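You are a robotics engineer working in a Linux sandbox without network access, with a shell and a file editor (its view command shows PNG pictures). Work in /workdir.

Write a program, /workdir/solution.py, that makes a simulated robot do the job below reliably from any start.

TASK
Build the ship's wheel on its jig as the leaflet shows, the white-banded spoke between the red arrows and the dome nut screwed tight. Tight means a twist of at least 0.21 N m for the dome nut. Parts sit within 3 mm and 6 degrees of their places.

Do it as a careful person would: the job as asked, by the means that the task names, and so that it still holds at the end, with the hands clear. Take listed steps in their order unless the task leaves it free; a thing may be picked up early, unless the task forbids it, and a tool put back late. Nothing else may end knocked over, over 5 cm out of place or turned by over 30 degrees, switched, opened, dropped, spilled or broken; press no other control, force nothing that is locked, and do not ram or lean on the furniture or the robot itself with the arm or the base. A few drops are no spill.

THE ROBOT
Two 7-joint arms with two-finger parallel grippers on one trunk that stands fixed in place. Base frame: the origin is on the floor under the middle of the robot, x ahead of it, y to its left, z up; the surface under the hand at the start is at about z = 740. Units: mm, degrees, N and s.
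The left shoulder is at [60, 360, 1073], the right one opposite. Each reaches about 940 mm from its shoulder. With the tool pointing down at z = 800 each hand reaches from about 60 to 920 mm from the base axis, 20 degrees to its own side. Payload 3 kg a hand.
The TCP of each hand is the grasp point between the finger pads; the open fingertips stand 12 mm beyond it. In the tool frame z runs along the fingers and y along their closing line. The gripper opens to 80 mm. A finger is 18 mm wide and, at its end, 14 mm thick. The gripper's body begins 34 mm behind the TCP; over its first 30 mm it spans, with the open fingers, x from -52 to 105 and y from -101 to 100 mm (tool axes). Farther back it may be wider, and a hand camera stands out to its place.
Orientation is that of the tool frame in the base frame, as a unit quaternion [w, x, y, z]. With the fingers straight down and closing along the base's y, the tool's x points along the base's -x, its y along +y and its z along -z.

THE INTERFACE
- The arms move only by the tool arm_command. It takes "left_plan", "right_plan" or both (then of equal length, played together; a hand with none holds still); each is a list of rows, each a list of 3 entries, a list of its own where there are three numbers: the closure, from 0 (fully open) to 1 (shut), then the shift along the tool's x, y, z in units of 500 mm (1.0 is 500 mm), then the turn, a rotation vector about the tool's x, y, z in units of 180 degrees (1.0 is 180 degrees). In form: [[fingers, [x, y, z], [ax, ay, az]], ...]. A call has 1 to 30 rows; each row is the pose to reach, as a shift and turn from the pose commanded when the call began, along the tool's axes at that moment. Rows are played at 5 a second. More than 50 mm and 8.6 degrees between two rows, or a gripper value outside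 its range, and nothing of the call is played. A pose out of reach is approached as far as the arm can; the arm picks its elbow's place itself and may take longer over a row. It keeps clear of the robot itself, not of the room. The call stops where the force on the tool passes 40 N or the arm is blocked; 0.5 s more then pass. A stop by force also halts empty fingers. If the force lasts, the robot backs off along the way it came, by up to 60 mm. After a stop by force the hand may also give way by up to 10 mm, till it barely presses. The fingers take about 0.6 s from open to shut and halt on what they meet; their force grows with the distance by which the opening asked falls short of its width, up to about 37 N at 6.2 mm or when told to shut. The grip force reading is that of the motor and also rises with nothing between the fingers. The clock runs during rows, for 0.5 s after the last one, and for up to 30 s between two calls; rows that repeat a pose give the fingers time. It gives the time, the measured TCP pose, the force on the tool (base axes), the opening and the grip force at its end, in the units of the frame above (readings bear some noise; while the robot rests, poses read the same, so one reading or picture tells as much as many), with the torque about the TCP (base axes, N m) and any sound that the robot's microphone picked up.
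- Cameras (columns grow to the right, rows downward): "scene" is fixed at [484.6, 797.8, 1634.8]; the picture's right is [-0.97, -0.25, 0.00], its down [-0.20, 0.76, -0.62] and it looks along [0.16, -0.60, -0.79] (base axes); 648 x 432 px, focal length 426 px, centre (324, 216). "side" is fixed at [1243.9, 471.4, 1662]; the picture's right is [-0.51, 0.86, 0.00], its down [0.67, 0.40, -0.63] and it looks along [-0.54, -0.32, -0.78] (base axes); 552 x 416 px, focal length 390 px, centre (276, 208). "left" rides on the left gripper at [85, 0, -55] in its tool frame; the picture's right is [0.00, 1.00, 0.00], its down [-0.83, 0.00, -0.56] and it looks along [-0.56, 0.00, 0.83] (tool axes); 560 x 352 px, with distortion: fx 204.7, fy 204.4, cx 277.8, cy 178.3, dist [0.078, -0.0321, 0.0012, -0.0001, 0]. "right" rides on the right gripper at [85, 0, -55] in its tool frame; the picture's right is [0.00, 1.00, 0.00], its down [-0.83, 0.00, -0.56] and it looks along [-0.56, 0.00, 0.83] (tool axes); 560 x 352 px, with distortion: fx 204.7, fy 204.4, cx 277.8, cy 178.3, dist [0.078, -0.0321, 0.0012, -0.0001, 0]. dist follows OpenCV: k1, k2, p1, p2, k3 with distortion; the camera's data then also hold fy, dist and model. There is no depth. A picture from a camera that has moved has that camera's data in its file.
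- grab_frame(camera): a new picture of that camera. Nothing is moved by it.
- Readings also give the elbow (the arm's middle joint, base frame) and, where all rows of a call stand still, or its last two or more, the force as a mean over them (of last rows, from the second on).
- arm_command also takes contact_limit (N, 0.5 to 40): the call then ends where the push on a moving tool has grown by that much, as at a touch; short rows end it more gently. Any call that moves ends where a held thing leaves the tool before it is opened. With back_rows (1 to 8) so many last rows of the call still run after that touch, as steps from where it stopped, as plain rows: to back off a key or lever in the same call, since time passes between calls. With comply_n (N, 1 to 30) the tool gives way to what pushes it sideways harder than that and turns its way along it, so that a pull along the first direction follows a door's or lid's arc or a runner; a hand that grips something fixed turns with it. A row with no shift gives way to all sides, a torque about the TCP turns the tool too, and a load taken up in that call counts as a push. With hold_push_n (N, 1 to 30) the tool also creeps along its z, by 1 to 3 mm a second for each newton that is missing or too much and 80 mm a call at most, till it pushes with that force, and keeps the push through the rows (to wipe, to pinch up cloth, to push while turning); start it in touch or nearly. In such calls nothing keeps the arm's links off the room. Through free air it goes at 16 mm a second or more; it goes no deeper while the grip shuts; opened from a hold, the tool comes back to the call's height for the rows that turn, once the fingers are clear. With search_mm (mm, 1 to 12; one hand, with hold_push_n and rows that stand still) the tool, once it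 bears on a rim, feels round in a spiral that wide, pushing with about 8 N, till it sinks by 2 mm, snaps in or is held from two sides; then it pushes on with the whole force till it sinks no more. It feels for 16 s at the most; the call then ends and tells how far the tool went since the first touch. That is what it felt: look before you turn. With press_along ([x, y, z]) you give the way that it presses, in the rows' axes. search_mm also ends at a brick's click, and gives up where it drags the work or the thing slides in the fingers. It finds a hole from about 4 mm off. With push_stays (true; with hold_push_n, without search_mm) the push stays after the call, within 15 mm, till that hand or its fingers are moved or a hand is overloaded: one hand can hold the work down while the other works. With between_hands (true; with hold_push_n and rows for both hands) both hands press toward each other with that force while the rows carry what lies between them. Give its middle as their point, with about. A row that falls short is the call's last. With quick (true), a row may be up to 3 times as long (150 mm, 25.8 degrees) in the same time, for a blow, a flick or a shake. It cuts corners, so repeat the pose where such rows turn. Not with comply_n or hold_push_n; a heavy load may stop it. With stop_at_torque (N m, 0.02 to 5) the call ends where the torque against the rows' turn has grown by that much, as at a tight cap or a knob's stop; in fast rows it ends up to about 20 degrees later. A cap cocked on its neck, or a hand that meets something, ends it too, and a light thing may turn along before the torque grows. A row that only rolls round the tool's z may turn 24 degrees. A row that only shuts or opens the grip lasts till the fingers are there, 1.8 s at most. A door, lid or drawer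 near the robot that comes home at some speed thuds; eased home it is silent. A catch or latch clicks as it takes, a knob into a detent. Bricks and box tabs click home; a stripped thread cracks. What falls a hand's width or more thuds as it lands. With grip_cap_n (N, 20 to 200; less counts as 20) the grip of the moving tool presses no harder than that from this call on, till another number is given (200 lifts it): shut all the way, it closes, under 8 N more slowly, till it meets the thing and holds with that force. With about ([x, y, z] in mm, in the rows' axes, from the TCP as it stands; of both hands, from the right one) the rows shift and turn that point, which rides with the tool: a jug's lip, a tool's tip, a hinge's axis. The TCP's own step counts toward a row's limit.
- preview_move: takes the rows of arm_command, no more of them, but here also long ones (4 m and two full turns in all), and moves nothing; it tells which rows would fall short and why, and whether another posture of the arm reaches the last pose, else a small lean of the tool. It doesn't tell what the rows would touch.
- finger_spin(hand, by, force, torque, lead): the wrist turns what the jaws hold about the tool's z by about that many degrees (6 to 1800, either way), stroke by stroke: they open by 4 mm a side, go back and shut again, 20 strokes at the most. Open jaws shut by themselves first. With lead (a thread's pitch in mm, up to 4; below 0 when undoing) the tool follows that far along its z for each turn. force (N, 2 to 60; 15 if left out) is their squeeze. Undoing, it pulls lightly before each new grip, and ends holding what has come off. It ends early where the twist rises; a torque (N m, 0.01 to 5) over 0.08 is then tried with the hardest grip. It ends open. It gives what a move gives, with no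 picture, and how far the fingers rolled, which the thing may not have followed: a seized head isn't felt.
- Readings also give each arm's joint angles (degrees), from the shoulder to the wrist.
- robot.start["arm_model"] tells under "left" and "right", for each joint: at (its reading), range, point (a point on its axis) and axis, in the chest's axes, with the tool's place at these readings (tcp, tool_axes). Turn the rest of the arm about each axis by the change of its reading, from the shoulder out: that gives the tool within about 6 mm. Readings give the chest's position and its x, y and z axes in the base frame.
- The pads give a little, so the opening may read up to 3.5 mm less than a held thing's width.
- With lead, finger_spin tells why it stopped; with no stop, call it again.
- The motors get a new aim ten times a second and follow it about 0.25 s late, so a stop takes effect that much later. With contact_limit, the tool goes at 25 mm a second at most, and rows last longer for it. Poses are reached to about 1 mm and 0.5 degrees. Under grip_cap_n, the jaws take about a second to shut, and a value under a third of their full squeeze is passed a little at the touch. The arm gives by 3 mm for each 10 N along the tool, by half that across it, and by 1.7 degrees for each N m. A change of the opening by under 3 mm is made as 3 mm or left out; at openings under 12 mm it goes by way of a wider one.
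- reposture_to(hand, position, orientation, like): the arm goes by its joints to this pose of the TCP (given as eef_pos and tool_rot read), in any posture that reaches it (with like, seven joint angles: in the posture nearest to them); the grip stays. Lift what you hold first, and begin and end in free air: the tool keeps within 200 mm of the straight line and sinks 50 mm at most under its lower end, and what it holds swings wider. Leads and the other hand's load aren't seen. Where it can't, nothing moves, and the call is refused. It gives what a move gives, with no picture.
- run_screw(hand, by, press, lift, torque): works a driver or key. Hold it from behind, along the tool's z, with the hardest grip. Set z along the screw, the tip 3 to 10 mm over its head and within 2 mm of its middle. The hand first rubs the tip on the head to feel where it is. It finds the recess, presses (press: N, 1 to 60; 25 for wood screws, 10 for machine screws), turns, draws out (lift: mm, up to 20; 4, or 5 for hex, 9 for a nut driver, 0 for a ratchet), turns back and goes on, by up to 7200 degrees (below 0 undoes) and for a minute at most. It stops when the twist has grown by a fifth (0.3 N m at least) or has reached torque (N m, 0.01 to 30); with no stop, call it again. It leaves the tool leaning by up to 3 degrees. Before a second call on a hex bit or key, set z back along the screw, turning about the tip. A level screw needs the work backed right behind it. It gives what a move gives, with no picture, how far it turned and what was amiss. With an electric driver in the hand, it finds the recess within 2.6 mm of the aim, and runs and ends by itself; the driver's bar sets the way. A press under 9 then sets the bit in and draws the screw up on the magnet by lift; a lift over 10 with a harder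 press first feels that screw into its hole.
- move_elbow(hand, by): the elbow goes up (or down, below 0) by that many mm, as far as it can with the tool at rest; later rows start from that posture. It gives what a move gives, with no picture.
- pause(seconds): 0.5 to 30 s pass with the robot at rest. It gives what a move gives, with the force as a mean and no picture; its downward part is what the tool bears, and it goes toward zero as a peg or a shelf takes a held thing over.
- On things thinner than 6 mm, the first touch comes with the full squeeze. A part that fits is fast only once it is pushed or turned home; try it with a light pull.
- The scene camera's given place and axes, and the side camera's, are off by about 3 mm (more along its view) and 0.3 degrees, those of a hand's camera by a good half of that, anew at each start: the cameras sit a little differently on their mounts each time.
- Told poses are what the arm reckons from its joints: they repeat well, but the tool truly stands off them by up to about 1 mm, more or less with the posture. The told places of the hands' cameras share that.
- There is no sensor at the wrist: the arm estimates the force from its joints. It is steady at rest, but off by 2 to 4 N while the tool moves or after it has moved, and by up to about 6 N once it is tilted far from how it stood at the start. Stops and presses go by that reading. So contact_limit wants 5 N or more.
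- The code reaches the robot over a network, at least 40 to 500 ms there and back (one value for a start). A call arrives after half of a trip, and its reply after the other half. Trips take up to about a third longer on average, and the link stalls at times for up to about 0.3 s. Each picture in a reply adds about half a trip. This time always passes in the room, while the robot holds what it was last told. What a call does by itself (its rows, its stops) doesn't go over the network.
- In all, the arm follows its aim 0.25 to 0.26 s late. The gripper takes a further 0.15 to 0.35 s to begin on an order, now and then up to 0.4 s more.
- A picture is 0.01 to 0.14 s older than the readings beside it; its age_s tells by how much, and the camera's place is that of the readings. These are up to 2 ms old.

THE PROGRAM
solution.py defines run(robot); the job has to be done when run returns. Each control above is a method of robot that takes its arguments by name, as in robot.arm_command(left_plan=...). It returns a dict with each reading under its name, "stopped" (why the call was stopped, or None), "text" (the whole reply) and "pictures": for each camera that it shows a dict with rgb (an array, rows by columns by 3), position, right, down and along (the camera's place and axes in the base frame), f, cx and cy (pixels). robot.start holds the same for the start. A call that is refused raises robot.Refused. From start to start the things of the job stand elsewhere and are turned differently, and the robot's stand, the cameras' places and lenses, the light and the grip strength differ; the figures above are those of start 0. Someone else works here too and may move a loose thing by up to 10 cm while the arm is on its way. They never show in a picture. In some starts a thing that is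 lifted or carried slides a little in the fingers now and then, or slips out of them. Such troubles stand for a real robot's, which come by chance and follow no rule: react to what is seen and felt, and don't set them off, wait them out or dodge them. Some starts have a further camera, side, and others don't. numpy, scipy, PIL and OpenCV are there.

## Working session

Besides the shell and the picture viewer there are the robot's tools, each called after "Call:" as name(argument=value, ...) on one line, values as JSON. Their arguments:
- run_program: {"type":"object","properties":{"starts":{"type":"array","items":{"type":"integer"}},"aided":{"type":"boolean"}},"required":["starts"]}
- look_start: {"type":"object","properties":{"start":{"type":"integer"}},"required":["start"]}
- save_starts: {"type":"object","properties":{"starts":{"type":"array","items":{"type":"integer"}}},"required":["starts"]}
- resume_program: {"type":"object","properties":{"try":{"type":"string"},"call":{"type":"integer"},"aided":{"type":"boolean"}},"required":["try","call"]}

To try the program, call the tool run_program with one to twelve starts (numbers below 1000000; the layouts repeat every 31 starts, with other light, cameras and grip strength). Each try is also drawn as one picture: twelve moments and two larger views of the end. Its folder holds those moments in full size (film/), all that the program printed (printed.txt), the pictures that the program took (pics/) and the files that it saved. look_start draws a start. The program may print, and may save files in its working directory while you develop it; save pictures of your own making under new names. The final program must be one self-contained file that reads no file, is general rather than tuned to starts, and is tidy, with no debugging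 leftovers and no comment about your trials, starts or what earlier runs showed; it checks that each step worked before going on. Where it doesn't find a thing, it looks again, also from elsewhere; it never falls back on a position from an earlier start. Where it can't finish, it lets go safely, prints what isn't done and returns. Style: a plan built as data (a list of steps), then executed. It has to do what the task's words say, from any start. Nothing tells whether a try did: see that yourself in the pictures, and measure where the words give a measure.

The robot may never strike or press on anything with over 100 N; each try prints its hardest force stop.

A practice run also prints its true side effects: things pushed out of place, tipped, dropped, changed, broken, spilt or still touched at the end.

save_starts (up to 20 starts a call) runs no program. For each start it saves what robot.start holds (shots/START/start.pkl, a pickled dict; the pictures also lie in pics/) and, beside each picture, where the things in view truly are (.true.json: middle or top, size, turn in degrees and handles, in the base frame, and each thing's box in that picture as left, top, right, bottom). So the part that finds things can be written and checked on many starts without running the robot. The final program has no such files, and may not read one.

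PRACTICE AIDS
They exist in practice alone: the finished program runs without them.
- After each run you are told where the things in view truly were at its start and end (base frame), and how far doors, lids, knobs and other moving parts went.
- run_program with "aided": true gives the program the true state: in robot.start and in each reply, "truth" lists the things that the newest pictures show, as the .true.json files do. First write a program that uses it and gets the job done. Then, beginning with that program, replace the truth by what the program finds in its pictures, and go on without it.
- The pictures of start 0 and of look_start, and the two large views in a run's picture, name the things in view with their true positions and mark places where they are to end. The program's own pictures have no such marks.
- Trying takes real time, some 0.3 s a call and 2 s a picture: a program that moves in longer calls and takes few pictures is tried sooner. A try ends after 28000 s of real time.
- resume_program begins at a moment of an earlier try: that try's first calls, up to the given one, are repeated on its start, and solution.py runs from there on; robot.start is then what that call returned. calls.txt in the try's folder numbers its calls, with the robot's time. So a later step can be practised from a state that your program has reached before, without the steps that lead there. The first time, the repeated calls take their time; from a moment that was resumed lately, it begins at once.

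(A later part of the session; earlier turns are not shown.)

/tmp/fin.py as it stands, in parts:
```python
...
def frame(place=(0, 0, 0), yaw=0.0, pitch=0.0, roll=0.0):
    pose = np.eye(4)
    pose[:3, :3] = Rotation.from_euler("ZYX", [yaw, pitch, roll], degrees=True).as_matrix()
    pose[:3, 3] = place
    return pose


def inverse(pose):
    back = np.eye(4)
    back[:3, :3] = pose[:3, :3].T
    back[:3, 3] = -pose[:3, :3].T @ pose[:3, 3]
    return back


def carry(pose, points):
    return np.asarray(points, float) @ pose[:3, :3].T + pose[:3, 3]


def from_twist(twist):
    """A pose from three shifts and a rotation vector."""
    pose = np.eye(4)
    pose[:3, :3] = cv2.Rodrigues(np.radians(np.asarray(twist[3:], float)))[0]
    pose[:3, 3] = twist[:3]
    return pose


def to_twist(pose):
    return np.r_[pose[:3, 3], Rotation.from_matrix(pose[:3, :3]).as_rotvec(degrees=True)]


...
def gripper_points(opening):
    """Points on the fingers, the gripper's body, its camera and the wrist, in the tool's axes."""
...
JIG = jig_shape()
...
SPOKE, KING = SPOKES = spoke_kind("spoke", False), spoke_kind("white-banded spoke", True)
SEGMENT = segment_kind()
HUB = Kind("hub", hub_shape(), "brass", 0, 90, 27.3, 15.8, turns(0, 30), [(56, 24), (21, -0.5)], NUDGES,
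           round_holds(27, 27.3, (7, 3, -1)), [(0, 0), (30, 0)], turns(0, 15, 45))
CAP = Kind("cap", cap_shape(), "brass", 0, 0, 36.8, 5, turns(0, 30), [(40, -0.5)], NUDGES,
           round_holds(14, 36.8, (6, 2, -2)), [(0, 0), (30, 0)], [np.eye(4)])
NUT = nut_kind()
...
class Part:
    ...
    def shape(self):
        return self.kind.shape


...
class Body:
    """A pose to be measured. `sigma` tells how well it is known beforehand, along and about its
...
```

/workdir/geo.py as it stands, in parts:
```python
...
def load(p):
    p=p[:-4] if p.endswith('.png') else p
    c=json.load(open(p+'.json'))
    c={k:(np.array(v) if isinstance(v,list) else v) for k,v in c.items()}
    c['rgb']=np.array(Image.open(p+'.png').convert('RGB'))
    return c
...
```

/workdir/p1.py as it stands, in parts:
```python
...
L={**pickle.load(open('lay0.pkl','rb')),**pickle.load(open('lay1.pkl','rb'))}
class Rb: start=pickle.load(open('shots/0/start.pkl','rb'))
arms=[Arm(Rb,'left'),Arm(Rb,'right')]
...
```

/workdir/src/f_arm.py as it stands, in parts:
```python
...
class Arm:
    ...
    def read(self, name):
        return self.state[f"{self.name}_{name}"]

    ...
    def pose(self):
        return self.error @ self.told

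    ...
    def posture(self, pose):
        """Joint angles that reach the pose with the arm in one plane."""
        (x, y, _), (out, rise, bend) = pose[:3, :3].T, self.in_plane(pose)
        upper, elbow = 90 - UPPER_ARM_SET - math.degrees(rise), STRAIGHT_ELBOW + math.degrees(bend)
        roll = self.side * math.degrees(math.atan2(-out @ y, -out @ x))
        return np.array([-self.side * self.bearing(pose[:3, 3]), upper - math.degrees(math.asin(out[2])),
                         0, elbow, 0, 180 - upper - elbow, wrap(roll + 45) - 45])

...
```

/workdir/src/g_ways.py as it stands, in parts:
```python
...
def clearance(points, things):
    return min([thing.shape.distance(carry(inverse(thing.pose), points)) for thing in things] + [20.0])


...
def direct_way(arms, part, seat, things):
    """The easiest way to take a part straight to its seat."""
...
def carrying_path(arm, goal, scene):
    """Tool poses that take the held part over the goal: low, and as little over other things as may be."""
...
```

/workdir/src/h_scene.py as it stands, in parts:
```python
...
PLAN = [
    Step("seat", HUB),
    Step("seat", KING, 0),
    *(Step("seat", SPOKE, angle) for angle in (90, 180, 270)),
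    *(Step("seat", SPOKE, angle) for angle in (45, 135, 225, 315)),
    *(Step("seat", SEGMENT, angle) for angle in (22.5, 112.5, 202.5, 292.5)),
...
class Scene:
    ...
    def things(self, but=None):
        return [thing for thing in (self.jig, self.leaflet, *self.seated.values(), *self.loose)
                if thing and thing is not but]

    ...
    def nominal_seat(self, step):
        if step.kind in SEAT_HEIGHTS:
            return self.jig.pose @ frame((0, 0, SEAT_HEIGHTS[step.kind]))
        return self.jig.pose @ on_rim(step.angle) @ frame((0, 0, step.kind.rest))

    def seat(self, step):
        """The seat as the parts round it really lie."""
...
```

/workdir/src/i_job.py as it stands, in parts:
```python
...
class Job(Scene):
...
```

```bash
cd /workdir && cat src/d_view.py src/e_find.py
```

```text
# ---------------------------------------------------------------------------------------------
# Pictures and the fitting of shapes to them

# A fit narrows its search for edges by these steps, in pixels
ROUGH, FULL, FINE = (4, 2.5, 1.5, 0.9), (4, 3, 2, 1.3, 0.9, 0.7), (1.3, 0.9, 0.7)


class Body:
    """A pose to be measured. `sigma` tells how well it is known beforehand, along and about its
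    own axes; zero keeps that part of it fixed."""

    def __init__(self, pose, sigma=(0,) * 6, shape=None):
        self.prior = np.array(pose, float)
        self.sigma = np.array(sigma, float)
        self.twist = np.zeros(6)
        self.shape = shape

    @property
    def pose(self):
        return self.prior @ from_twist(self.twist)


class View:
    """A picture. The camera stands at the told pose, then the arm's error, then its mount's."""

    def __init__(self, picture, mount=None, table=None):
        self.rgb = picture["rgb"].astype(np.float32)
        self.size = np.array(self.rgb.shape[1::-1])
        self.smooth = cv2.GaussianBlur(self.rgb, (0, 0), 0.6)
        self.focal = np.array([picture["f"], picture.get("fy", picture["f"])])
        self.centre = np.array([picture["cx"], picture["cy"]]) - PIXEL_MIDDLE
        self.dist = np.array(picture.get("dist", np.zeros(5)), float)
        told = frame(picture["position"])
        axes = np.array([picture["right"], picture["down"], picture["along"]], float).T
        told[:3, :3] = Rotation.from_matrix(axes).as_matrix()
        self.told = Body(told)
        self.mount = mount or Body(np.eye(4))
        self.blockers = []
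        logs = np.log(self.smooth + 4)
        self.tint = logs[..., :2] - logs[..., 1:]
        self.table = table_tint([self]) if table is None else table

    @property
    def pose(self):
        return self.told.pose @ self.mount.pose

    def lens(self, points):
        """Pixels of points in the camera's axes; those behind it or far aside land outside."""
        depth = np.maximum(points[..., 2], 1e-3)
        x, y = points[..., 0] / depth, points[..., 1] / depth
        k1, k2, p1, p2, k3 = self.dist
        r = np.minimum(x * x + y * y, 2.9)
        gain = 1 + r * (k1 + r * (k2 + r * k3))
        bent = np.stack([x * gain + 2 * p1 * x * y + p2 * (r + 2 * x * x),
                         y * gain + p1 * (r + 2 * y * y) + 2 * p2 * x * y], -1)
        return np.where((x * x + y * y < 9)[..., None], bent * self.focal + self.centre, -1e3)

    def pixels(self, points):
        return self.lens(carry(inverse(self.pose), points))

    def inside(self, pixels, margin=2):
        return ((pixels > margin) & (pixels < self.size - 1 - margin)).all(-1)

    def shows(self, points, others=()):
        """Which points lie in the picture with nothing known in front of them."""
        shown, camera = self.inside(self.pixels(points)), self.pose[:3, 3]
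        for other in self.blockers + list(others):
            to_other = inverse(other.pose)
            eye = carry(to_other, camera)
            margin = 1.5 if other in self.blockers else -0.25
            shown[shown] = ~other.shape.hides(eye, carry(to_other, points[shown]), margin)
        return shown


def sample(image, pixels):
    """Bilinear values of an image at an array (rows, columns, 2) of pixels."""
    pixels = pixels.astype(np.float32)
    return cv2.remap(image, pixels[..., 0], pixels[..., 1], cv2.INTER_LINEAR, borderMode=cv2.BORDER_REPLICATE)


def visible_edges(view, body, others):
    """Indices of the body's edge points that the view shows."""
    shape, pose = body.shape, body.pose
    own_eye = carry(inverse(pose), view.pose[:3, 3])
    sight = unit(own_eye - shape.points)
    a, b = (shape.normal_a * sight).sum(1), (shape.normal_b * sight).sum(1)
    index = np.flatnonzero((a * b < 0) | (shape.creased & (a > 0) & (b > 0)))
    index = index[view.inside(view.pixels(carry(pose, shape.points[index])), 4)]
    index = index[~shape.hides(own_eye, shape.points[index])]
    return index[view.shows(carry(pose, shape.points[index]), [other for other in others if other is not body])]


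class Trace:
    """The edges that a picture shows across the visible edge points of a body."""

    STEP = 0.5

    def __init__(self, view, body, others, reach):
        self.view, self.body = view, body
        self.index = visible_edges(view, body, others)
        shape = body.shape
        self.points = shape.points[self.index]
        self.origin = self.project()
        ahead = view.pixels(carry(body.pose, self.points + 0.1 * shape.tangents[self.index])) - self.origin
        self.normals = unit(ahead)[:, ::-1] * (1, -1)
        self.weights = np.minimum(10 * np.linalg.norm(ahead, axis=1) * shape.lengths[self.index], 3.0) / 3
        self.places = self.strengths = np.zeros((len(self.index), 1))
        if not len(self.index):
            return
        offsets = np.arange(-reach - 1, reach + 1.01, self.STEP)
        across = self.origin[:, None] + self.normals[:, None] * offsets[:, None]
        along = unit(ahead)[:, None]
        colours = sum(sample(view.smooth, across + along * k) for k in (-0.8, 0, 0.8)) / 3
        change = (colours[:, 2:] - colours[:, :-2]) / (2 * self.STEP)
        grey = change.mean(2, keepdims=True)
        slope = np.linalg.norm(grey + 2.5 * (change - grey), axis=2)
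        before, here, after = slope[:, :-2], slope[:, 1:-1], slope[:, 2:]
        bend = np.minimum(before - 2 * here + after, -1e-6)
        self.places = offsets[2:-2] + self.STEP * np.clip((before - after) / (2 * bend), -0.5, 0.5)
        contrast = here / (colours[:, 2:-2].mean(2) + 25)
        self.strengths = ((here > before) & (here >= after)) * np.clip((contrast - 0.03) / 0.12, 0, 1)

    def project(self):
        return self.view.pixels(carry(self.body.pose, self.points))

    def offsets(self):
        return ((self.project() - self.origin) * self.normals).sum(1)

    def match(self, width):
        """For each point, the way to the edge that it most likely belongs to, and its belief."""
        ways = self.places - self.offsets()[:, None]
        belief = self.strengths * np.exp(-0.5 * (ways / width) ** 2)
        total = belief.sum(1)
        return (belief * ways).sum(1) / (total + 1e-9), total / (total + 0.25)


def fit(views, bodies, others=(), widths=FULL):
    """Move the free poses until the bodies' edges lie on the pictures' edges.
    Returns the share of each body's visible edges that is confirmed."""
    everything = list(bodies) + list(others)
    unknown = list(dict.fromkeys(list(bodies) + [b for v in views for b in (v.told, v.mount)]))
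    slots = [(body, k) for body in unknown for k in np.flatnonzero(body.sigma)]
    stiffness = np.array([body.sigma[k] ** -2 for body, k in slots])
    for width in widths:
        traces = [Trace(v, b, everything, math.ceil(2.5 * width + 1)) for v in views for b in bodies]
        traces = [t for t in traces if len(t.index)]
        slopes = [sensitivity(trace, slots) for trace in traces]
        for _ in range(4 if slots else 0):
            normal = np.diag(stiffness)
            pull = -stiffness * np.array([body.twist[k] for body, k in slots])
            for trace, slope in zip(traces, slopes):
                way, belief = trace.match(width)
                weighted = slope.T * (belief * trace.weights / width ** 2)
                normal, pull = normal + weighted @ slope, pull + weighted @ way
            for (body, k), step in zip(slots, np.linalg.solve(normal, pull)):
                body.twist[k] += step
    shares = []
    for body in bodies:
        own = [t for t in traces if t.body is body]
        seen = sum(t.weights.sum() for t in own)
        shares.append(sum(t.match(0.7)[1] @ t.weights for t in own) / (0.8 * seen + 3))
    return shares


def sensitivity(trace, slots):
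    """How far each point of a trace moves across its edge for a unit of each unknown."""
    base = trace.offsets()
    slope = np.zeros((len(base), len(slots)))
    for column, (body, k) in enumerate(slots):
        if body in (trace.body, trace.view.told, trace.view.mount):
            body.twist[k] += 0.01
            slope[:, column] = (trace.offsets() - base) / 0.01
            body.twist[k] -= 0.01
    return slope


# ---------------------------------------------------------------------------------------------
# Finding things by their colour and outline

CELL = 2.0


def ramp(value, low, high):
    return np.clip((value - low) / (high - low), 0, 1)


def table_tint(views):
    """The table is the bluest of the large, evenly tinted areas."""
    tints = np.concatenate([v.tint[::2, ::2][v.smooth[::2, ::2, 1] > 60] for v in views])
    counts, reds, yellows = np.histogram2d(tints[:, 0], tints[:, 1], bins=60, range=[[-0.3, 0.3]] * 2)
    counts = cv2.GaussianBlur(counts, (0, 0), 1.2)
    peaks = np.argwhere((counts >= cv2.dilate(counts, np.ones((5, 5)))) & (counts > 0.2 * counts.max()))
    i, j = min(peaks, key=lambda peak: peak.sum())
    return np.array([reds[i], yellows[j]]) + 0.005


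def stuff_of(tint, stuff):
    """How much tints (red over green, green over blue, less the table's) look like that stuff."""
    red, yellow = tint[..., 0], tint[..., 1]
    if stuff == "wood":
        return ramp(red - 0.5 * yellow, 0.04, 0.11) * ramp(red - 0.7 * yellow, 0, 0.08) * ramp(red, 0.85, 0.7)
    if stuff == "brass":
        return ramp(yellow, 0.38, 0.58) * ramp(0.85 * yellow - red, 0, 0.1)
    if stuff == "plywood":
        return ramp(yellow, 0.1, 0.18) * ramp(yellow, 0.5, 0.4) * ramp(red - 0.5 * yellow, 0.12, 0.05)
    if stuff == "red":
        return ramp(red - 0.7 * yellow, 0.35, 0.6)
    return ramp(red + yellow, 0.17, 0.3)


class Chart:
    """What several views show of a level plane, drawn as seen from above."""

    def __init__(self, views, low, high, height):
        self.low = np.array(low, float)
        xs, ys = (np.arange(a, b, CELL) for a, b in zip(low, high))
        grid = np.stack(np.meshgrid(xs, ys, [height], indexing="ij"), -1)[:, :, 0]
        self.tints, self.weights = [], []
        for view in views:
            sight = grid - view.pose[:3, 3]
            sharpness = (np.abs(sight[..., 2]) / np.linalg.norm(sight, axis=-1) ** 2 * 300) ** 3
            coarse = view.shows(grid[::3, ::3].reshape(-1, 3)).reshape(grid[::3, ::3].shape[:2])
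            coarse = cv2.erode(coarse.astype(np.uint8), np.ones((3, 3), np.uint8))
            shown = coarse.repeat(3, 0).repeat(3, 1)[:len(xs), :len(ys)]
            self.tints.append(sample(view.tint, view.pixels(grid)) - view.table)
            self.weights.append(shown * sharpness)
        self.seen = sum(self.weights) > 0.01

    def layer(self, stuff):
        total = sum(w * stuff_of(t, stuff) for t, w in zip(self.tints, self.weights))
        return (total / (sum(self.weights) + 1e-3)).astype(np.float32)

    def place(self, cell):
        return self.low + CELL * np.array(cell)

    def cell(self, place):
        return np.round((np.asarray(place)[..., :2] - self.low) / CELL).astype(int)


def paint(image, pixels, value):
    """Fill the hull of the pixels (column, row)."""
    cv2.fillConvexPoly(image, cv2.convexHull(np.round(pixels * 16).astype(np.int32)), float(value), shift=4)


def corners_of(shape, pose):
    return [carry(pose, solid.reshape(-1, 3)) for solid in shape.solids]


def footprint(shape, pose, low, size):
    """The cells, counted from the corner `low`, that a shape covers."""
    mask = np.zeros(size, np.uint8)
    for corners in corners_of(shape, pose):
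        paint(mask, (corners[:, :2] - low)[:, ::-1] / CELL, 1)
    return mask


def disc(radius):
    return cv2.getStructuringElement(cv2.MORPH_ELLIPSE, (2 * round(radius / CELL) + 1,) * 2)


class Relief:
    """The height of the table and of the things on it, each spread by a margin."""

    LOW, SIZE = np.array((0.0, -900.0)), (650, 900)

    def __init__(self, things, margin):
        heights = np.full(self.SIZE, TABLE_HEIGHT, np.float32)
        solids = [corners for thing in things for corners in corners_of(thing.shape, thing.pose)]
        for corners in sorted(solids, key=lambda corners: corners[:, 2].max()):
            paint(heights, (corners[:, :2] - self.LOW)[:, ::-1] / CELL, corners[:, 2].max())
        self.heights = cv2.dilate(heights, disc(margin))

    def under(self, points):
        cells = np.clip(np.round((points[..., :2] - self.LOW) / CELL).astype(int), 0, np.subtract(self.SIZE, 1))
        return self.heights[cells[..., 0], cells[..., 1]]


def outline_peaks(chart, layer, shape, yaws, least, most):
    """Places and turns at which the shape's footprint is filled and its surroundings are not."""
    half = int((shape.radius + np.linalg.norm(shape.middle[:2]) + 16) / CELL)
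    best, turns = np.zeros(layer.shape, np.float32), np.zeros(layer.shape)
    for yaw in yaws:
        inner = footprint(shape, frame(yaw=yaw), np.full(2, -half * CELL), (2 * half + 1,) * 2)
        ring = cv2.dilate(inner, disc(10)) - cv2.dilate(inner, disc(2))
        score = cv2.filter2D(layer, -1, inner / inner.sum() - ring / ring.sum(), borderType=cv2.BORDER_CONSTANT)
        turns[score > best] = yaw
        best = np.maximum(best, score)
    cells = np.argwhere((best > least) & (best >= cv2.dilate(best, disc(14))))
    cells = sorted(cells, key=lambda cell: -best[tuple(cell)])[:most]
    return [(chart.place(cell), turns[tuple(cell)]) for cell in cells]


def find_jig(views, low, high):
    """The jig as a measured body, or None."""
    height = TABLE_HEIGHT + JIG_THICKNESS
    chart = Chart(views, low, high, height)
    red = chart.layer("red")
    for place, _ in outline_peaks(chart, chart.layer("plywood"), JIG, [0], 0.3, 3):
        ways = chart.place(np.argwhere(red > 0.4)) - place
        ways = ways[np.linalg.norm(ways, axis=1) < JIG_RADIUS + 5]
        if len(ways) > 20:
            jig = Body(frame([*place, height], heading(np.median(ways, axis=0))), (8, 8, 3, 0, 0, 5), JIG)
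            if fit(best_views(views, jig, 3), [jig], widths=FULL)[0] > 0.5:
                return jig
    return None


def table_ends(views, middle):
    """The least and the greatest y at which the bare table is seen, beside a place on it."""
    chart = Chart(views, middle - (150, 800), middle + (150, 800), TABLE_HEIGHT)
    bare = np.flatnonzero((chart.seen & (chart.layer("print") < 0.5)).mean(0) > 0.5)
    return chart.low[1] + CELL * bare[[0, -1]] if len(bare) else np.zeros(2)


def best_views(views, body, count, points=None):
    """The views that show most of the body, or of some points on it, and from nearest."""
    points = carry(body.pose, body.shape.points[::17] if points is None else points)

    def worth(view):
        return view.shows(points).mean() ** 3 / np.linalg.norm(view.pose[:3, 3] - body.pose[:3, 3]) ** 2

    ranked = sorted(((worth(view), k) for k, view in enumerate(views)), reverse=True)
    return [views[k] for value, k in ranked[:count] if value > 0.2 * ranked[0][0]]


def stuff_at(views, points, stuff, others=()):
    """How much the points that the views show look like that stuff, on average."""
    values = [np.zeros(0)]
    for view in views:
        shown = points[view.shows(points, others)]
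        if len(shown):
            values.append(stuff_of(sample(view.tint, view.pixels(shown)[None])[0] - view.table, stuff))
    return float(np.concatenate(values).sum() / (len(np.concatenate(values)) + 1))


@lru_cache(maxsize=None)
def core_points(shape, count=60):
    """Points spread evenly just under the surface of a shape."""
    pool = np.concatenate([corners.mean(0) + share * (corners - corners.mean(0))
                           for corners in corners_of(shape, np.eye(4)) for share in (0.75, 0.4)])
    chosen, distances = [], np.full(len(pool), np.inf)
    for _ in range(count):
        chosen.append(pool[np.argmax(distances)])
        distances = np.minimum(distances, np.linalg.norm(pool - chosen[-1], axis=1))
    return np.array(chosen)


def measure(views, kind, pose, sigma, others=(), widths=FULL):
    """Fit a part to the views from a first guess. Returns its pose and a score from 0 to 1."""
    body = Body(pose, sigma, kind.shape)
    share = fit(views, [body], others, widths)[0]
    filled = stuff_at(views, carry(body.pose, core_points(kind.shape)), kind.stuff, others)
    banded = ramp(band_of(views, body.pose, others), 0.1, 0.35) if kind is KING else 1
    return body.pose, float(min(share, 1.0) * ramp(filled, 0.1, 0.55) * banded)


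def best_of(measurements):
    return max(measurements, key=lambda measurement: measurement[1])


def overlap(first, second):
    a, b = (footprint(part.shape, part.pose, first.pose[:2, 3] - 120, (120, 120)) for part in (first, second))
    return (a & b).sum() / max(min(a.sum(), b.sum()), 1)


def square_up(views, pose):
    """The hub's slots repeat every 45 degrees, but its square bore only every 90."""
    choices = [pose, pose @ frame(yaw=45)]
    shares = [fit(views, [Body(choice, shape=BORE)], widths=(0.7,))[0] for choice in choices]
    return choices[int(np.argmax(shares))]


def band_of(views, pose, others=()):
    """How little the middle of a spoke's shaft looks like wood."""
    points = carry(pose, [(x, y, 3) for x in np.linspace(-50, -35, 8) for y in (-3, 0, 3)])
    return 1 - stuff_at(best_views(views, Body(pose, shape=SPOKE.shape), 2), points, "wood", others)


def find_parts(views, low, high):
    """Parts that lie flat on the table, best first."""
    chart = Chart(views, low, high, TABLE_HEIGHT + 11)
    layers = {stuff: chart.layer(stuff) for stuff in ("wood", "brass")}
    searches = [(SPOKE, range(0, 360, 4), 22, [np.eye(4), frame((-29, 0, 0), 180)]),
                (HUB, [0], 3, HUB.twins), (CAP, [0], 3, CAP.twins),
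                (SEGMENT, range(0, 360, 10), 26, [np.eye(4), frame((-3, 0, 0), 180)]), (NUT, [0], 6, NUT.twins)]
    found = []
    for kind, yaws, most, twins in searches:
        for place, yaw in outline_peaks(chart, layers[kind.stuff], kind.shape, yaws, 0.22, most):
            guess = Part(kind, frame([*place, TABLE_HEIGHT + kind.rest], yaw))
            if any(score > 0.6 and other.shape.radius > 1.2 * kind.shape.radius and overlap(guess, other) > 0.4
                   for score, other in found):
                continue
            near = best_views(views, guess, 2)
            pose, score = best_of(measure(near, kind, guess.pose @ twin, (5, 5, 1, 0, 0, 8), (), ROUGH)
                                  for twin in twins)
            if score > 0.58:
                found.append((score, Part(kind, square_up(near, pose) if kind is HUB else pose)))
    parts = []
    for score, part in sorted(found, key=lambda pair: -pair[0] * pair[1].shape.radius ** 0.3):
        if all(overlap(part, other) < 0.3 for other in parts):
            parts.append(part)
    bands = [band_of(views, part.pose) if part.kind is SPOKE else 0 for part in parts]
    if max(bands, default=0) > 0.5:
        parts[int(np.argmax(bands))].kind = KING
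    return parts


def covered(view, things):
    """Which pixels of the view the things cover."""
    mask = np.zeros(view.rgb.shape[:2], np.uint8)
    for thing in things:
        for corners in corners_of(thing.shape, thing.pose):
            pixels = view.pixels(corners)
            if (pixels[:, 0] > -900).sum() > 2:
                paint(mask, pixels[pixels[:, 0] > -900], 1)
    return cv2.dilate(mask, np.ones((3, 3), np.uint8)) > 0


def evidence(view, stuff, things=()):
    """An image: 1 where the view shows that stuff, -1 where it does not, and 0 where the things
    that are known already leave it open."""
    image = (2 * stuff_of(view.tint - view.table, stuff) - 1).astype(np.float32)
    things = [thing for thing in things if thing.shape is not JIG]
    image[covered(view, things) & (image < 0)] = 0
    alike = [thing for thing in things if thing.shape is LEAFLET or thing.kind.stuff == stuff]
    image[covered(view, alike + view.blockers)] = 0
    image = cv2.GaussianBlur(image, (0, 0), 1.0)
    image[[0, -1]] = image[:, [0, -1]] = 0
    return image


def evolve(poses, worth, spread, rounds=14):
    """Improve on a crowd of poses by varying the best ones. Returns those and their worth, best first."""
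    random = np.random.default_rng(0)
    for k in range(rounds):
        best = poses[np.argsort(-worth(poses))[:120]]
        twists = random.normal(size=(12 * len(best), 6)) * spread * 0.85 ** k
        changes = np.tile(np.eye(4), (len(twists), 1, 1))
        changes[:, :3, :3] = Rotation.from_rotvec(twists[:, 3:], degrees=True).as_matrix()
        changes[:, :3, 3] = twists[:, :3]
        poses = np.r_[best, best.repeat(12, 0) @ changes]
    values = worth(poses)
    return poses[np.argsort(-values)], np.sort(values)[::-1]


def mean_evidence(views, images, points, poses):
    """For each of many poses, the mean evidence at the points that ride with it."""
    values = []
    for some in np.array_split(poses, len(poses) // 5000 + 1):
        places = points @ some[:, :3, :3].transpose(0, 2, 1) + some[:, None, :3, 3]
        values.append(sum(sample(image, view.pixels(places)).mean(1) for view, image in zip(views, images)))
    return np.concatenate(values) / len(views)


def contrast(views, images, points, other_images, other_points):
    """A worth for poses: the evidence at the points, less that at the other points."""
    return lambda poses: (mean_evidence(views, images, points, poses)
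                          - mean_evidence(views, other_images, other_points, poses))


def find_leaflet(views, jig):
    """The leaflet's stand beyond the jig, by the pattern of its pictures, or None."""
    pictures, paper = leaflet_marks()
    foot = frame((0, 0, -JIG_THICKNESS)) @ jig.pose
    views = best_views(views, Body(foot @ frame((240, 0, 0)), shape=LEAFLET), 5, pictures)
    if not views:
        return None
    images = [evidence(view, "print") for view in views]
    poses = np.array([foot @ frame((x, y, 0), yaw) for x, y, yaw in
                      product(range(150, 350, 14), range(-160, 170, 14), range(-20, 21, 5))])
    poses, values = evolve(poses, contrast(views, images, pictures, images, paper), np.array((5, 5, 0, 0, 0, 2)), 8)
    log("leaflet", to_twist(inverse(foot) @ poses[0]), values[0])
    return Body(poses[0], shape=LEAFLET) if values[0] > 0.5 else None


def halo_points(shape, lie):
    """Points in a level ring round a shape that lies so."""
    low = np.full(2, -140.0)
    outline = cv2.findContours(cv2.dilate(footprint(shape, lie, low, (140, 140)), disc(12)),
                               cv2.RETR_EXTERNAL, cv2.CHAIN_APPROX_NONE)[0][0][:, 0, ::-1]
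    places = low + CELL * outline[::len(outline) // 20]
    return np.c_[places, np.zeros(len(places))]


def find_fallen(views, kind, place, things, likely):
    """A part that lies anyhow near a place, even on other things, or at one of the likely poses.
    Returns its pose and a score."""
    images = [evidence(view, kind.stuff, things) for view in views]
    surplus = [np.maximum(image, 0) for image in images]
    spots = place + np.array(list(product(range(-120, 121, 10), repeat=2)))
    floors = np.minimum(Relief(things, 8).under(spots), TABLE_HEIGHT + 40)
    guesses = list(likely)
    for pitch, roll in kind.lies:
        lie = frame(pitch=pitch, roll=roll) @ frame(-kind.shape.middle)
        core, halo = carry(lie, core_points(kind.shape)), halo_points(kind.shape, lie)
        headings = np.array(turns(0, 12) if kind.stuff == "wood" else turns(0, 45 if pitch % 180 else 360))
        poses = np.tile(headings, (len(spots), 1, 1))
        poses[:, :3, 3] = np.c_[spots, floors - core[:, 2].min()].repeat(len(headings), 0)
        poses, values = evolve(poses, contrast(views, images, core, surplus, halo), np.array((4, 4, 4, 6, 5, 5)))
        log("   lie", pitch, to_twist(poses[0]), values[0])
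        guesses += [poses[0] @ lie @ twin for twin in kind.twins if values[0] > 0.05]
    rough = [measure(views, kind, guess, (4, 4, 4, 12, 12, 12), things, ROUGH) for guess in guesses]
    rough = [(pose, score) for pose, score in rough if kind.stuff == "wood" or tilt_of(pose) < 150]
    rough = sorted(rough, key=lambda measurement: -measurement[1])[:3]
    log("   rough", [(to_twist(pose).round().tolist(), round(score, 2)) for pose, score in rough])
    return best_of([(None, 0)] + [measure(views, kind, pose, (3, 3, 3, 8, 8, 8), things) for pose, _ in rough])
```

```bash
cd /workdir && cat p3.py | head -60; cat build.py; cat final.py; cat ed.py; cat R
```

```text
exec(open('dev.py').read())
L={**pickle.load(open('lay0.pkl','rb')),**pickle.load(open('lay1.pkl','rb'))}
def layout(s):
    J,F=L[s];J=frame([round((J[0,3]-35)/50)*50+35,round((J[1,3]-20)/50)*50+20,752])
    P=[]
    for t in truth(s):
        if any(np.linalg.norm(np.array(t['centre'][:2])-q.c)<5 for q in P): continue
        k=KING if 'king' in t['name'] else SPOKE if 'spoke' in t['name'] else SEGMENT if 'segment' in t['name'] else HUB
        p=frame([*t['centre'][:2],740+k.rest],t['yaw'])
        if k in SPOKES:p=p@frame((15.0,0,0))
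        P.append(Part(k,p));P[-1].c=np.array(t['centre'][:2])
    for name,p,sc in F:
        k={'segment':SEGMENT,'cap':CAP,'nut':NUT}.get(name)
        if k and all(np.linalg.norm(p[:2,3]-q.c)>45 for q in P) and sum(q.kind is k for q in P)<(8 if k is SEGMENT else 1) and p[0,3]<J[0,3]+330 and p[1,3]<J[1,3]+150:
            P.append(Part(k,p));P[-1].c=p[:2,3]
    V=[mk(f) for f in glob.glob(f'/workdir/shots/{s}/pics/000_s*.png')]
    V=[v for v in V if (v.pose[:3,3]-J[:3,3]-(230,0,0))@(-.866,0,.5)>150]
    return J,P,(find_leaflet(V,Body(J,shape=JIG)) if V else None)
class Fake:
    class Refused(Exception): pass
    def __init__(s,k):
        s.start=pickle.load(open(f'shots/{k}/start.pkl','rb'));s.st=dict(s.start);s.worst=(99,'');s.rows=0;s.j7=[0,0]
    def put(s,arm,pose,check=True):
        n=arm.name;s.st=dict(s.st)
        s.st[n+'_eef_pos']=pose[:3,3].tolist();s.st[n+'_tool_rot']=np.roll(Rotation.from_matrix(pose[:3,:3]).as_quat(),1).tolist()
        j=arm.posture(pose)
        if check:
            j[6]=s.st[n+'_joint angles'][6]+wrap(j[6]-s.st[n+'_joint angles'][6]);s.j7=[min(s.j7[0],j[6]),max(s.j7[1],j[6])]
            if j[3]<37 or j[3]>170: print('   REACH',s.job.cur,j.round())
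        s.st[n+'_joint angles']=j.tolist();s.st['stopped']=None
        J=s.job
        if n=='right' and apart(pose,arm.home)>1: s.over=max(s.over,(round(arm.overhang(pose)),str(J.cur)))
        if J.jig and check:
            pts=carry(pose,gripper_points(s.st[n+'_finger_gap']))
            th=[t for t in J.things() if t is not J.target]
            c=clearance(pts,th)
            if arm.part and s.carrying: c=min(c,clearance(carry(pose@arm.held,arm.part.shape.points[::3]),th))
            if c<s.worst[0]: s.worst=(round(c,1),str(J.cur),s.carrying)
    def arm_command(s,left_plan=None,right_plan=None,**o):
        arm=s.job.arms[left_plan is None];plan=left_plan or right_plan;base=arm.told;prev=np.zeros(6)
        for c,t,r in plan:
            tw=np.r_[np.multiply(t,500),np.multiply(r,180)];d=to_twist(inverse(from_twist(prev))@from_twist(tw));prev=tw
            assert np.linalg.norm(d[:3])<50 and np.linalg.norm(d[3:])<8.6
            s.st[arm.name+'_finger_gap']=max(80*(1-c),s.job.width if c==1 else 0)
            s.put(arm,base@from_twist(tw));s.rows+=1
        return s.st
    def reposture_to(s,hand,position,orientation,like):
        p=frame(position);p[:3,:3]=Rotation.from_quat(np.roll(orientation,-1)).as_matrix();s.put(s.job.arms[hand=='right'],p,False);return s.st
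Arm.look=lambda s:None
Arm.spin=lambda s,*a:True
Scene.align=lambda s,v,o=():v
class FJ(Job):
    cur=None;target=None;width=0
    def attempt(s,step): s.cur=step;super().attempt(step)
    def inspect(s,part,way): s.use(way.arm);way.arm.travel(way.arm.within_reach(lifted(part.pose@way.grip.pose,LOOK_HEIGHT)))
    def pick(s,part,way):
        s.target=part;s.width=way.grip.width
        if not way.final or way.cost>45: s.notes.append(f"{str(s.cur)[9:-8]}/{part.kind.name[:3]}:{'' if way.final else 'RELAY'}{way.cost:.0f}")
        super().pick(part,way)
    def bring(s,arm,goal):
"""python3 build.py [extra.py]: concatenates src/*.py (+ a development tail) into solution.py"""
import glob,sys
parts=[open(f).read().rstrip('\n') for f in sorted(glob.glob('/workdir/src/*.py'))]
parts+=[open(f).read().rstrip('\n') for f in sys.argv[1:]]
open('/workdir/solution.py','w').write('\n\n\n'.join(parts)+'\n')
"""Builds the final solution.py (no logging) and lints it."""
import glob,re,ast,sys,collections
parts=[open(f).read().rstrip('\n') for f in sorted(glob.glob('/workdir/src/*.py'))]
s='\n\n\n'.join(parts)+'\n'
s=''.join(l for l in s.splitlines(True) if not re.match(r' *(log|keep)\(',l))
out=sys.argv[1] if len(sys.argv)>1 else '/workdir/solution.py'
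open(out,'w').write(s)
t=ast.parse(s)
loads=collections.Counter([n.id for n in ast.walk(t) if isinstance(n,ast.Name) and isinstance(n.ctx,ast.Load)]+[n.attr for n in ast.walk(t) if isinstance(n,ast.Attribute) and isinstance(n.ctx,ast.Load)])
for n in ast.walk(t):
    if isinstance(n,(ast.FunctionDef,ast.ClassDef)) and not loads[n.name] and not n.name.startswith('__'): print('unused def',n.name)
    if isinstance(n,ast.Attribute) and isinstance(n.ctx,ast.Store) and not loads[n.attr]: print('unused attr',n.attr,n.lineno)
    if isinstance(n,ast.FunctionDef):
        L={m.id for m in ast.walk(n) if isinstance(m,ast.Name) and isinstance(m.ctx,ast.Load)}
        for m in ast.walk(n):
            if isinstance(m,ast.Name) and isinstance(m.ctx,ast.Store) and m.id not in L and m.id!='_': print('unused local',n.name,m.id)
        for a in n.args.args:
            if a.arg not in L and a.arg!='self': print('unused arg',n.name,a.arg)
for n in t.body:
    if isinstance(n,ast.Assign):
        for m in ast.walk(n):
            if isinstance(m,ast.Name) and isinstance(m.ctx,ast.Store) and not loads[m.id]: print('unused const',m.id)
    if isinstance(n,(ast.Import,ast.ImportFrom)):
        for a in n.names:
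            if not loads[a.asname or a.name]: print('unused import',a.name)
for i,l in enumerate(s.splitlines(),1):
    if len(l)>120: print('long',i,len(l),l.strip()[:70])
print(len(s.splitlines()),'lines')
def sub(f,a,b,n=1):
    f='/workdir/src/'+[x for x in __import__('os').listdir('/workdir/src') if x.startswith(f) and x.endswith('.py')][0]
    s=open(f).read(); assert s.count(a)>=1,(f,a)
    if n==1: assert s.count(a)==1,(f,a,s.count(a))
    open(f,'w').write(s.replace(a,b))
def span(f,a,b,new):
    f='/workdir/src/'+[x for x in __import__('os').listdir('/workdir/src') if x.startswith(f) and x.endswith('.py')][0]
    s=open(f).read(); assert s.count(a)==1,(f,a,s.count(a))
    i=s.index(a);j=s.index(b,i+1) if b else len(s)
    open(f,'w').write(s[:i]+new+s[j:])
#!/usr/bin/env python3
import sys,glob,re
for r in sys.argv[1:]:
  for d in sorted(glob.glob(f'/workdir/runs/{r}*')):
    out=[];same=None
    for l in open(d+'/log.txt'):
        l=re.sub(r' +',' ',l.strip());n=[float(x) for x in re.findall(r'-?\d+\.?\d*',l)];t=None
        if l.startswith('STEP'):
            t=re.sub(r'STEP (seat|start) the |white-banded | degrees|STEP | the wheel| the dome nut','',l).replace('spoke at ','s').replace('segment at ','g').replace('dome ','')
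            if t==same: t='+'
            else: same=t;t='|'+t
        elif l.startswith('TROUBLE'):
            t=None if 'forced' in l else re.sub(r'TROUBLE (the )?','!',l)[:46]
            if t and 'slipped' in t: t='!SLIP'
        elif l.startswith('DROPPED'): t='drop(r%d,z%d)'%((n[6]**2+n[7]**2)**.5,n[8])
        elif l.startswith('search'):
            if 'None' in l: t='?none'
            else:
                import numpy as np
                from scipy.spatial.transform import Rotation as Ro
                R=Ro.from_rotvec(n[5:8],degrees=True).as_matrix()
                t='?%s(%d,%d,%d t%d %.2f)'%(l.split()[1][:3],*n[2:5],np.degrees(np.arccos(np.clip(R[2,2],-1,1))),n[8])
        elif l.startswith('way') and 'relay' in l:
            t='relay%s%d'%(l.split()[1][0],n[0])
            if out and out[-1].startswith('relay'): out.pop()
        elif l.startswith('BLOCKED'): t='B'
        elif l.startswith('FELT'): t='F%.1f'%n[0]
        elif l.endswith('slid'): t='slid'
        elif l.startswith(('MOVED','END','lag','NOTE')): t=l[:70]
        elif l.startswith('stock') and 'missing {}' not in l: t=l[l.index('missing'):]
        if t: out.append(t)
    s=' '.join(out)
    s=re.sub(r'(\|[\w.]+ )(?=\|)','',s)
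    print('==',d.split('/')[-1],s[:2600])
```

```bash
cd /workdir && sed -n 60,100p p3.py; cat dev.py | head -30
cat > p6.py <<'E'
exec(open('dev.py').read())
class Rb:
    class Refused(Exception): pass
    start=pickle.load(open('shots/0/start.pkl','rb'))
rng=np.random.default_rng(1)
for kind in (NUT,CAP,HUB,SPOKE,SEGMENT):
  res=[];tops=[]
  for t in range(60):
    J=Job(Rb);J.jig=Body(frame((rng.uniform(560,720),rng.uniform(-80,120),752),rng.uniform(-10,10)),shape=JIG)
    J.area=cv2.convexHull(np.float32([(300,-500),(950,-500),(950,600),(300,600)]))
    step=[s for s in PLAN if s.kind is kind][-1 if kind is not NUT else 0]
    for s in PLAN[:PLAN.index(step)]:
        if s.kind: J.seated[s]=Part(s.kind,J.nominal_seat(s))
    a=rng.uniform(90,270);p=Part(kind,frame((*(J.jig.pose[:2,3]+rng.uniform(250,330)*np.array([np.cos(np.radians(a)),np.sin(np.radians(a))])),740+kind.rest),rng.uniform(0,360)))
    way=direct_way(J.arms,p,J.seat(step),J.things())
    if not way.arm: continue
    arm=way.arm;tool=p.pose@way.grip.pose;st=dict(arm.state);n=arm.name
    st[n+'_eef_pos']=tool[:3,3].tolist();st[n+'_tool_rot']=np.roll(Rotation.from_matrix(tool[:3,:3]).as_quat(),1).tolist();st[n+'_joint angles']=arm.posture(tool).tolist()
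    arm.state=st;arm.part=p;arm.held=inverse(way.grip.pose)
    path=carrying_path(arm,way.goal,J)
    fine=[a@from_twist(sh*to_twist(inverse(a)@b)) for a,b in zip(path,path[1:]) for sh in np.linspace(0,1,8)]
    pts=np.r_[carry(arm.held,kind.shape.points),gripper_points(kind.width)]
    res.append(min(clearance(carry(f,pts),J.things()) for f in fine));tops.append(path[-1][2,3])
  print(kind.name,len(res),np.sort(res)[:8].round(1),'end height',np.percentile(tops,[0,50,100]).round())
E
python3 p6.py
```

```text
    def bring(s,arm,goal):
        t=time.time();path=carrying_path(arm,goal,s);s.tp=max(s.tp,time.time()-t)
        arm.go(path[0]);s.robot.carrying=True;arm.go(*path[1:]);s.robot.carrying=False
    def measure_held(s,arm,near): arm.part.pose=arm.pose@arm.held
    def confirm(s,step,part,arm): s.back_off(arm)
    def recheck(s,v): pass
    def survey_again(s): raise SystemExit
    def find_lost(s):
        for p in s.lost:
            s.views_round(p.pose[:2,3]);p.pose=frame((*p.pose[:2,3],740+p.kind.rest),yaw_of(levelled(p.pose)));s.loose.append(p)
        s.lost=[]
def setup(k):
    R=Fake(k);j=FJ(R);R.job=j;R.carrying=False;j.notes=[];j.tp=0
    J,j.loose,j.leaflet=layout(k);j.jig=Body(J,shape=JIG)
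    for a in j.arms:a.leaflet=j.leaflet
    j.arms[0].room=J[1,3]+755;j.arms[1].room=max(545,665-J[1,3]);R.over=(-999,'')
    j.area=cv2.convexHull(np.float32([t.pose[:2,3] for t in j.things()]))
    return R,j
if __name__=='__main__':
  for k in (range(int(sys.argv[1]),31,2) if len(sys.argv)==2 else map(int,sys.argv[2:])):
    R,j=setup(k);t=time.time()
    try: j.build();j.finish()
    except SystemExit: pass
    print(k,j.jig.pose[:2,3],'leaflet' if j.leaflet else 'NOLEAF','undone',len(j.undone()),'worst',R.worst,'over',R.over,'J7',np.round(R.j7),'rows',R.rows,'%.0fs path %.1f'%(time.time()-t,j.tp),j.notes,flush=True)
import glob,os,sys,time,json,pickle
os.environ.setdefault('OMP_NUM_THREADS','1');os.environ.setdefault('OPENBLAS_NUM_THREADS','1')
for _f in sorted(glob.glob('/workdir/src/*.py')): exec(compile(open(_f).read(),_f,'exec'))
import geo
from PIL import Image, ImageDraw
np.set_printoptions(precision=2,suppress=True,linewidth=200)
NOM=frame([85,0,-54.6]);NOM[:3,:3]=np.array([[0,1,0],[-.8273,0,-.5618],[-.5618,0,.8273]]).T
def mk(p,mount=None,gap=80):
    v=View(geo.load(p),mount);v.name=p.split('/')[-1]
    if 'left' in p or 'right' in p: v.blockers=[Body(v.told.pose@inverse(NOM),shape=finger_shape(gap))]
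    v.table=table_tint([v])
    return v
def draw(v,bodies,s=4,others=(),pad=12,maxw=620,full=False):
    P=[];G=[]
    for b in bodies:
        t=Trace(v,b,list(bodies)+list(others),3)
        if len(t.index): P.append(t.origin);G.append(t.match(.7)[1])
    if not P: return Image.fromarray(v.rgb.astype(np.uint8))
    P=np.concatenate(P);G=np.concatenate(G)
    if full: pad=999
    lo=np.maximum(P.min(0)-pad,0).astype(int);hi=np.minimum(P.max(0)+pad,v.size).astype(int)
    s=min(s,maxw/(hi-lo).max())
    im=Image.fromarray(np.clip(v.rgb*1.3,0,255).astype(np.uint8)).crop((*lo,*hi));im=im.resize((int(im.width*s),int(im.height*s)),Image.BICUBIC)
    d=ImageDraw.Draw(im)
    for p,g in zip((P-lo+.5)*s,G): d.point([p[0],p[1]],fill=(0,255,0) if g>.4 else (255,0,255))
    d.text((2,2),getattr(v,'name',''),fill=(255,255,0))
    return im
def truth(s):
    T={}
    for f in glob.glob(f'/workdir/shots/{s}/pics/*.true.json'):
dome nut 49 [-1.2 -1.2 -1.2 -1.2 -1.2 -1.2 -1.2 -1.2] end height [818. 831. 831.]
cap 60 [ 9.4 10.1 10.4 10.6 10.7 10.7 11.  11.1] end height [833. 833. 835.]
hub 60 [ 8. 12. 12. 12. 12. 12. 12. 12.] end height [843. 843. 845.]
spoke 56 [2.9 4.6 4.7 5.5 5.7 6.7 7.  7.1] end height [809. 809. 828.]
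segment 53 [ 5.9  7.7  8.3  8.4 10.8 11.1 11.1 11.1] end height [800. 800. 803.]
```

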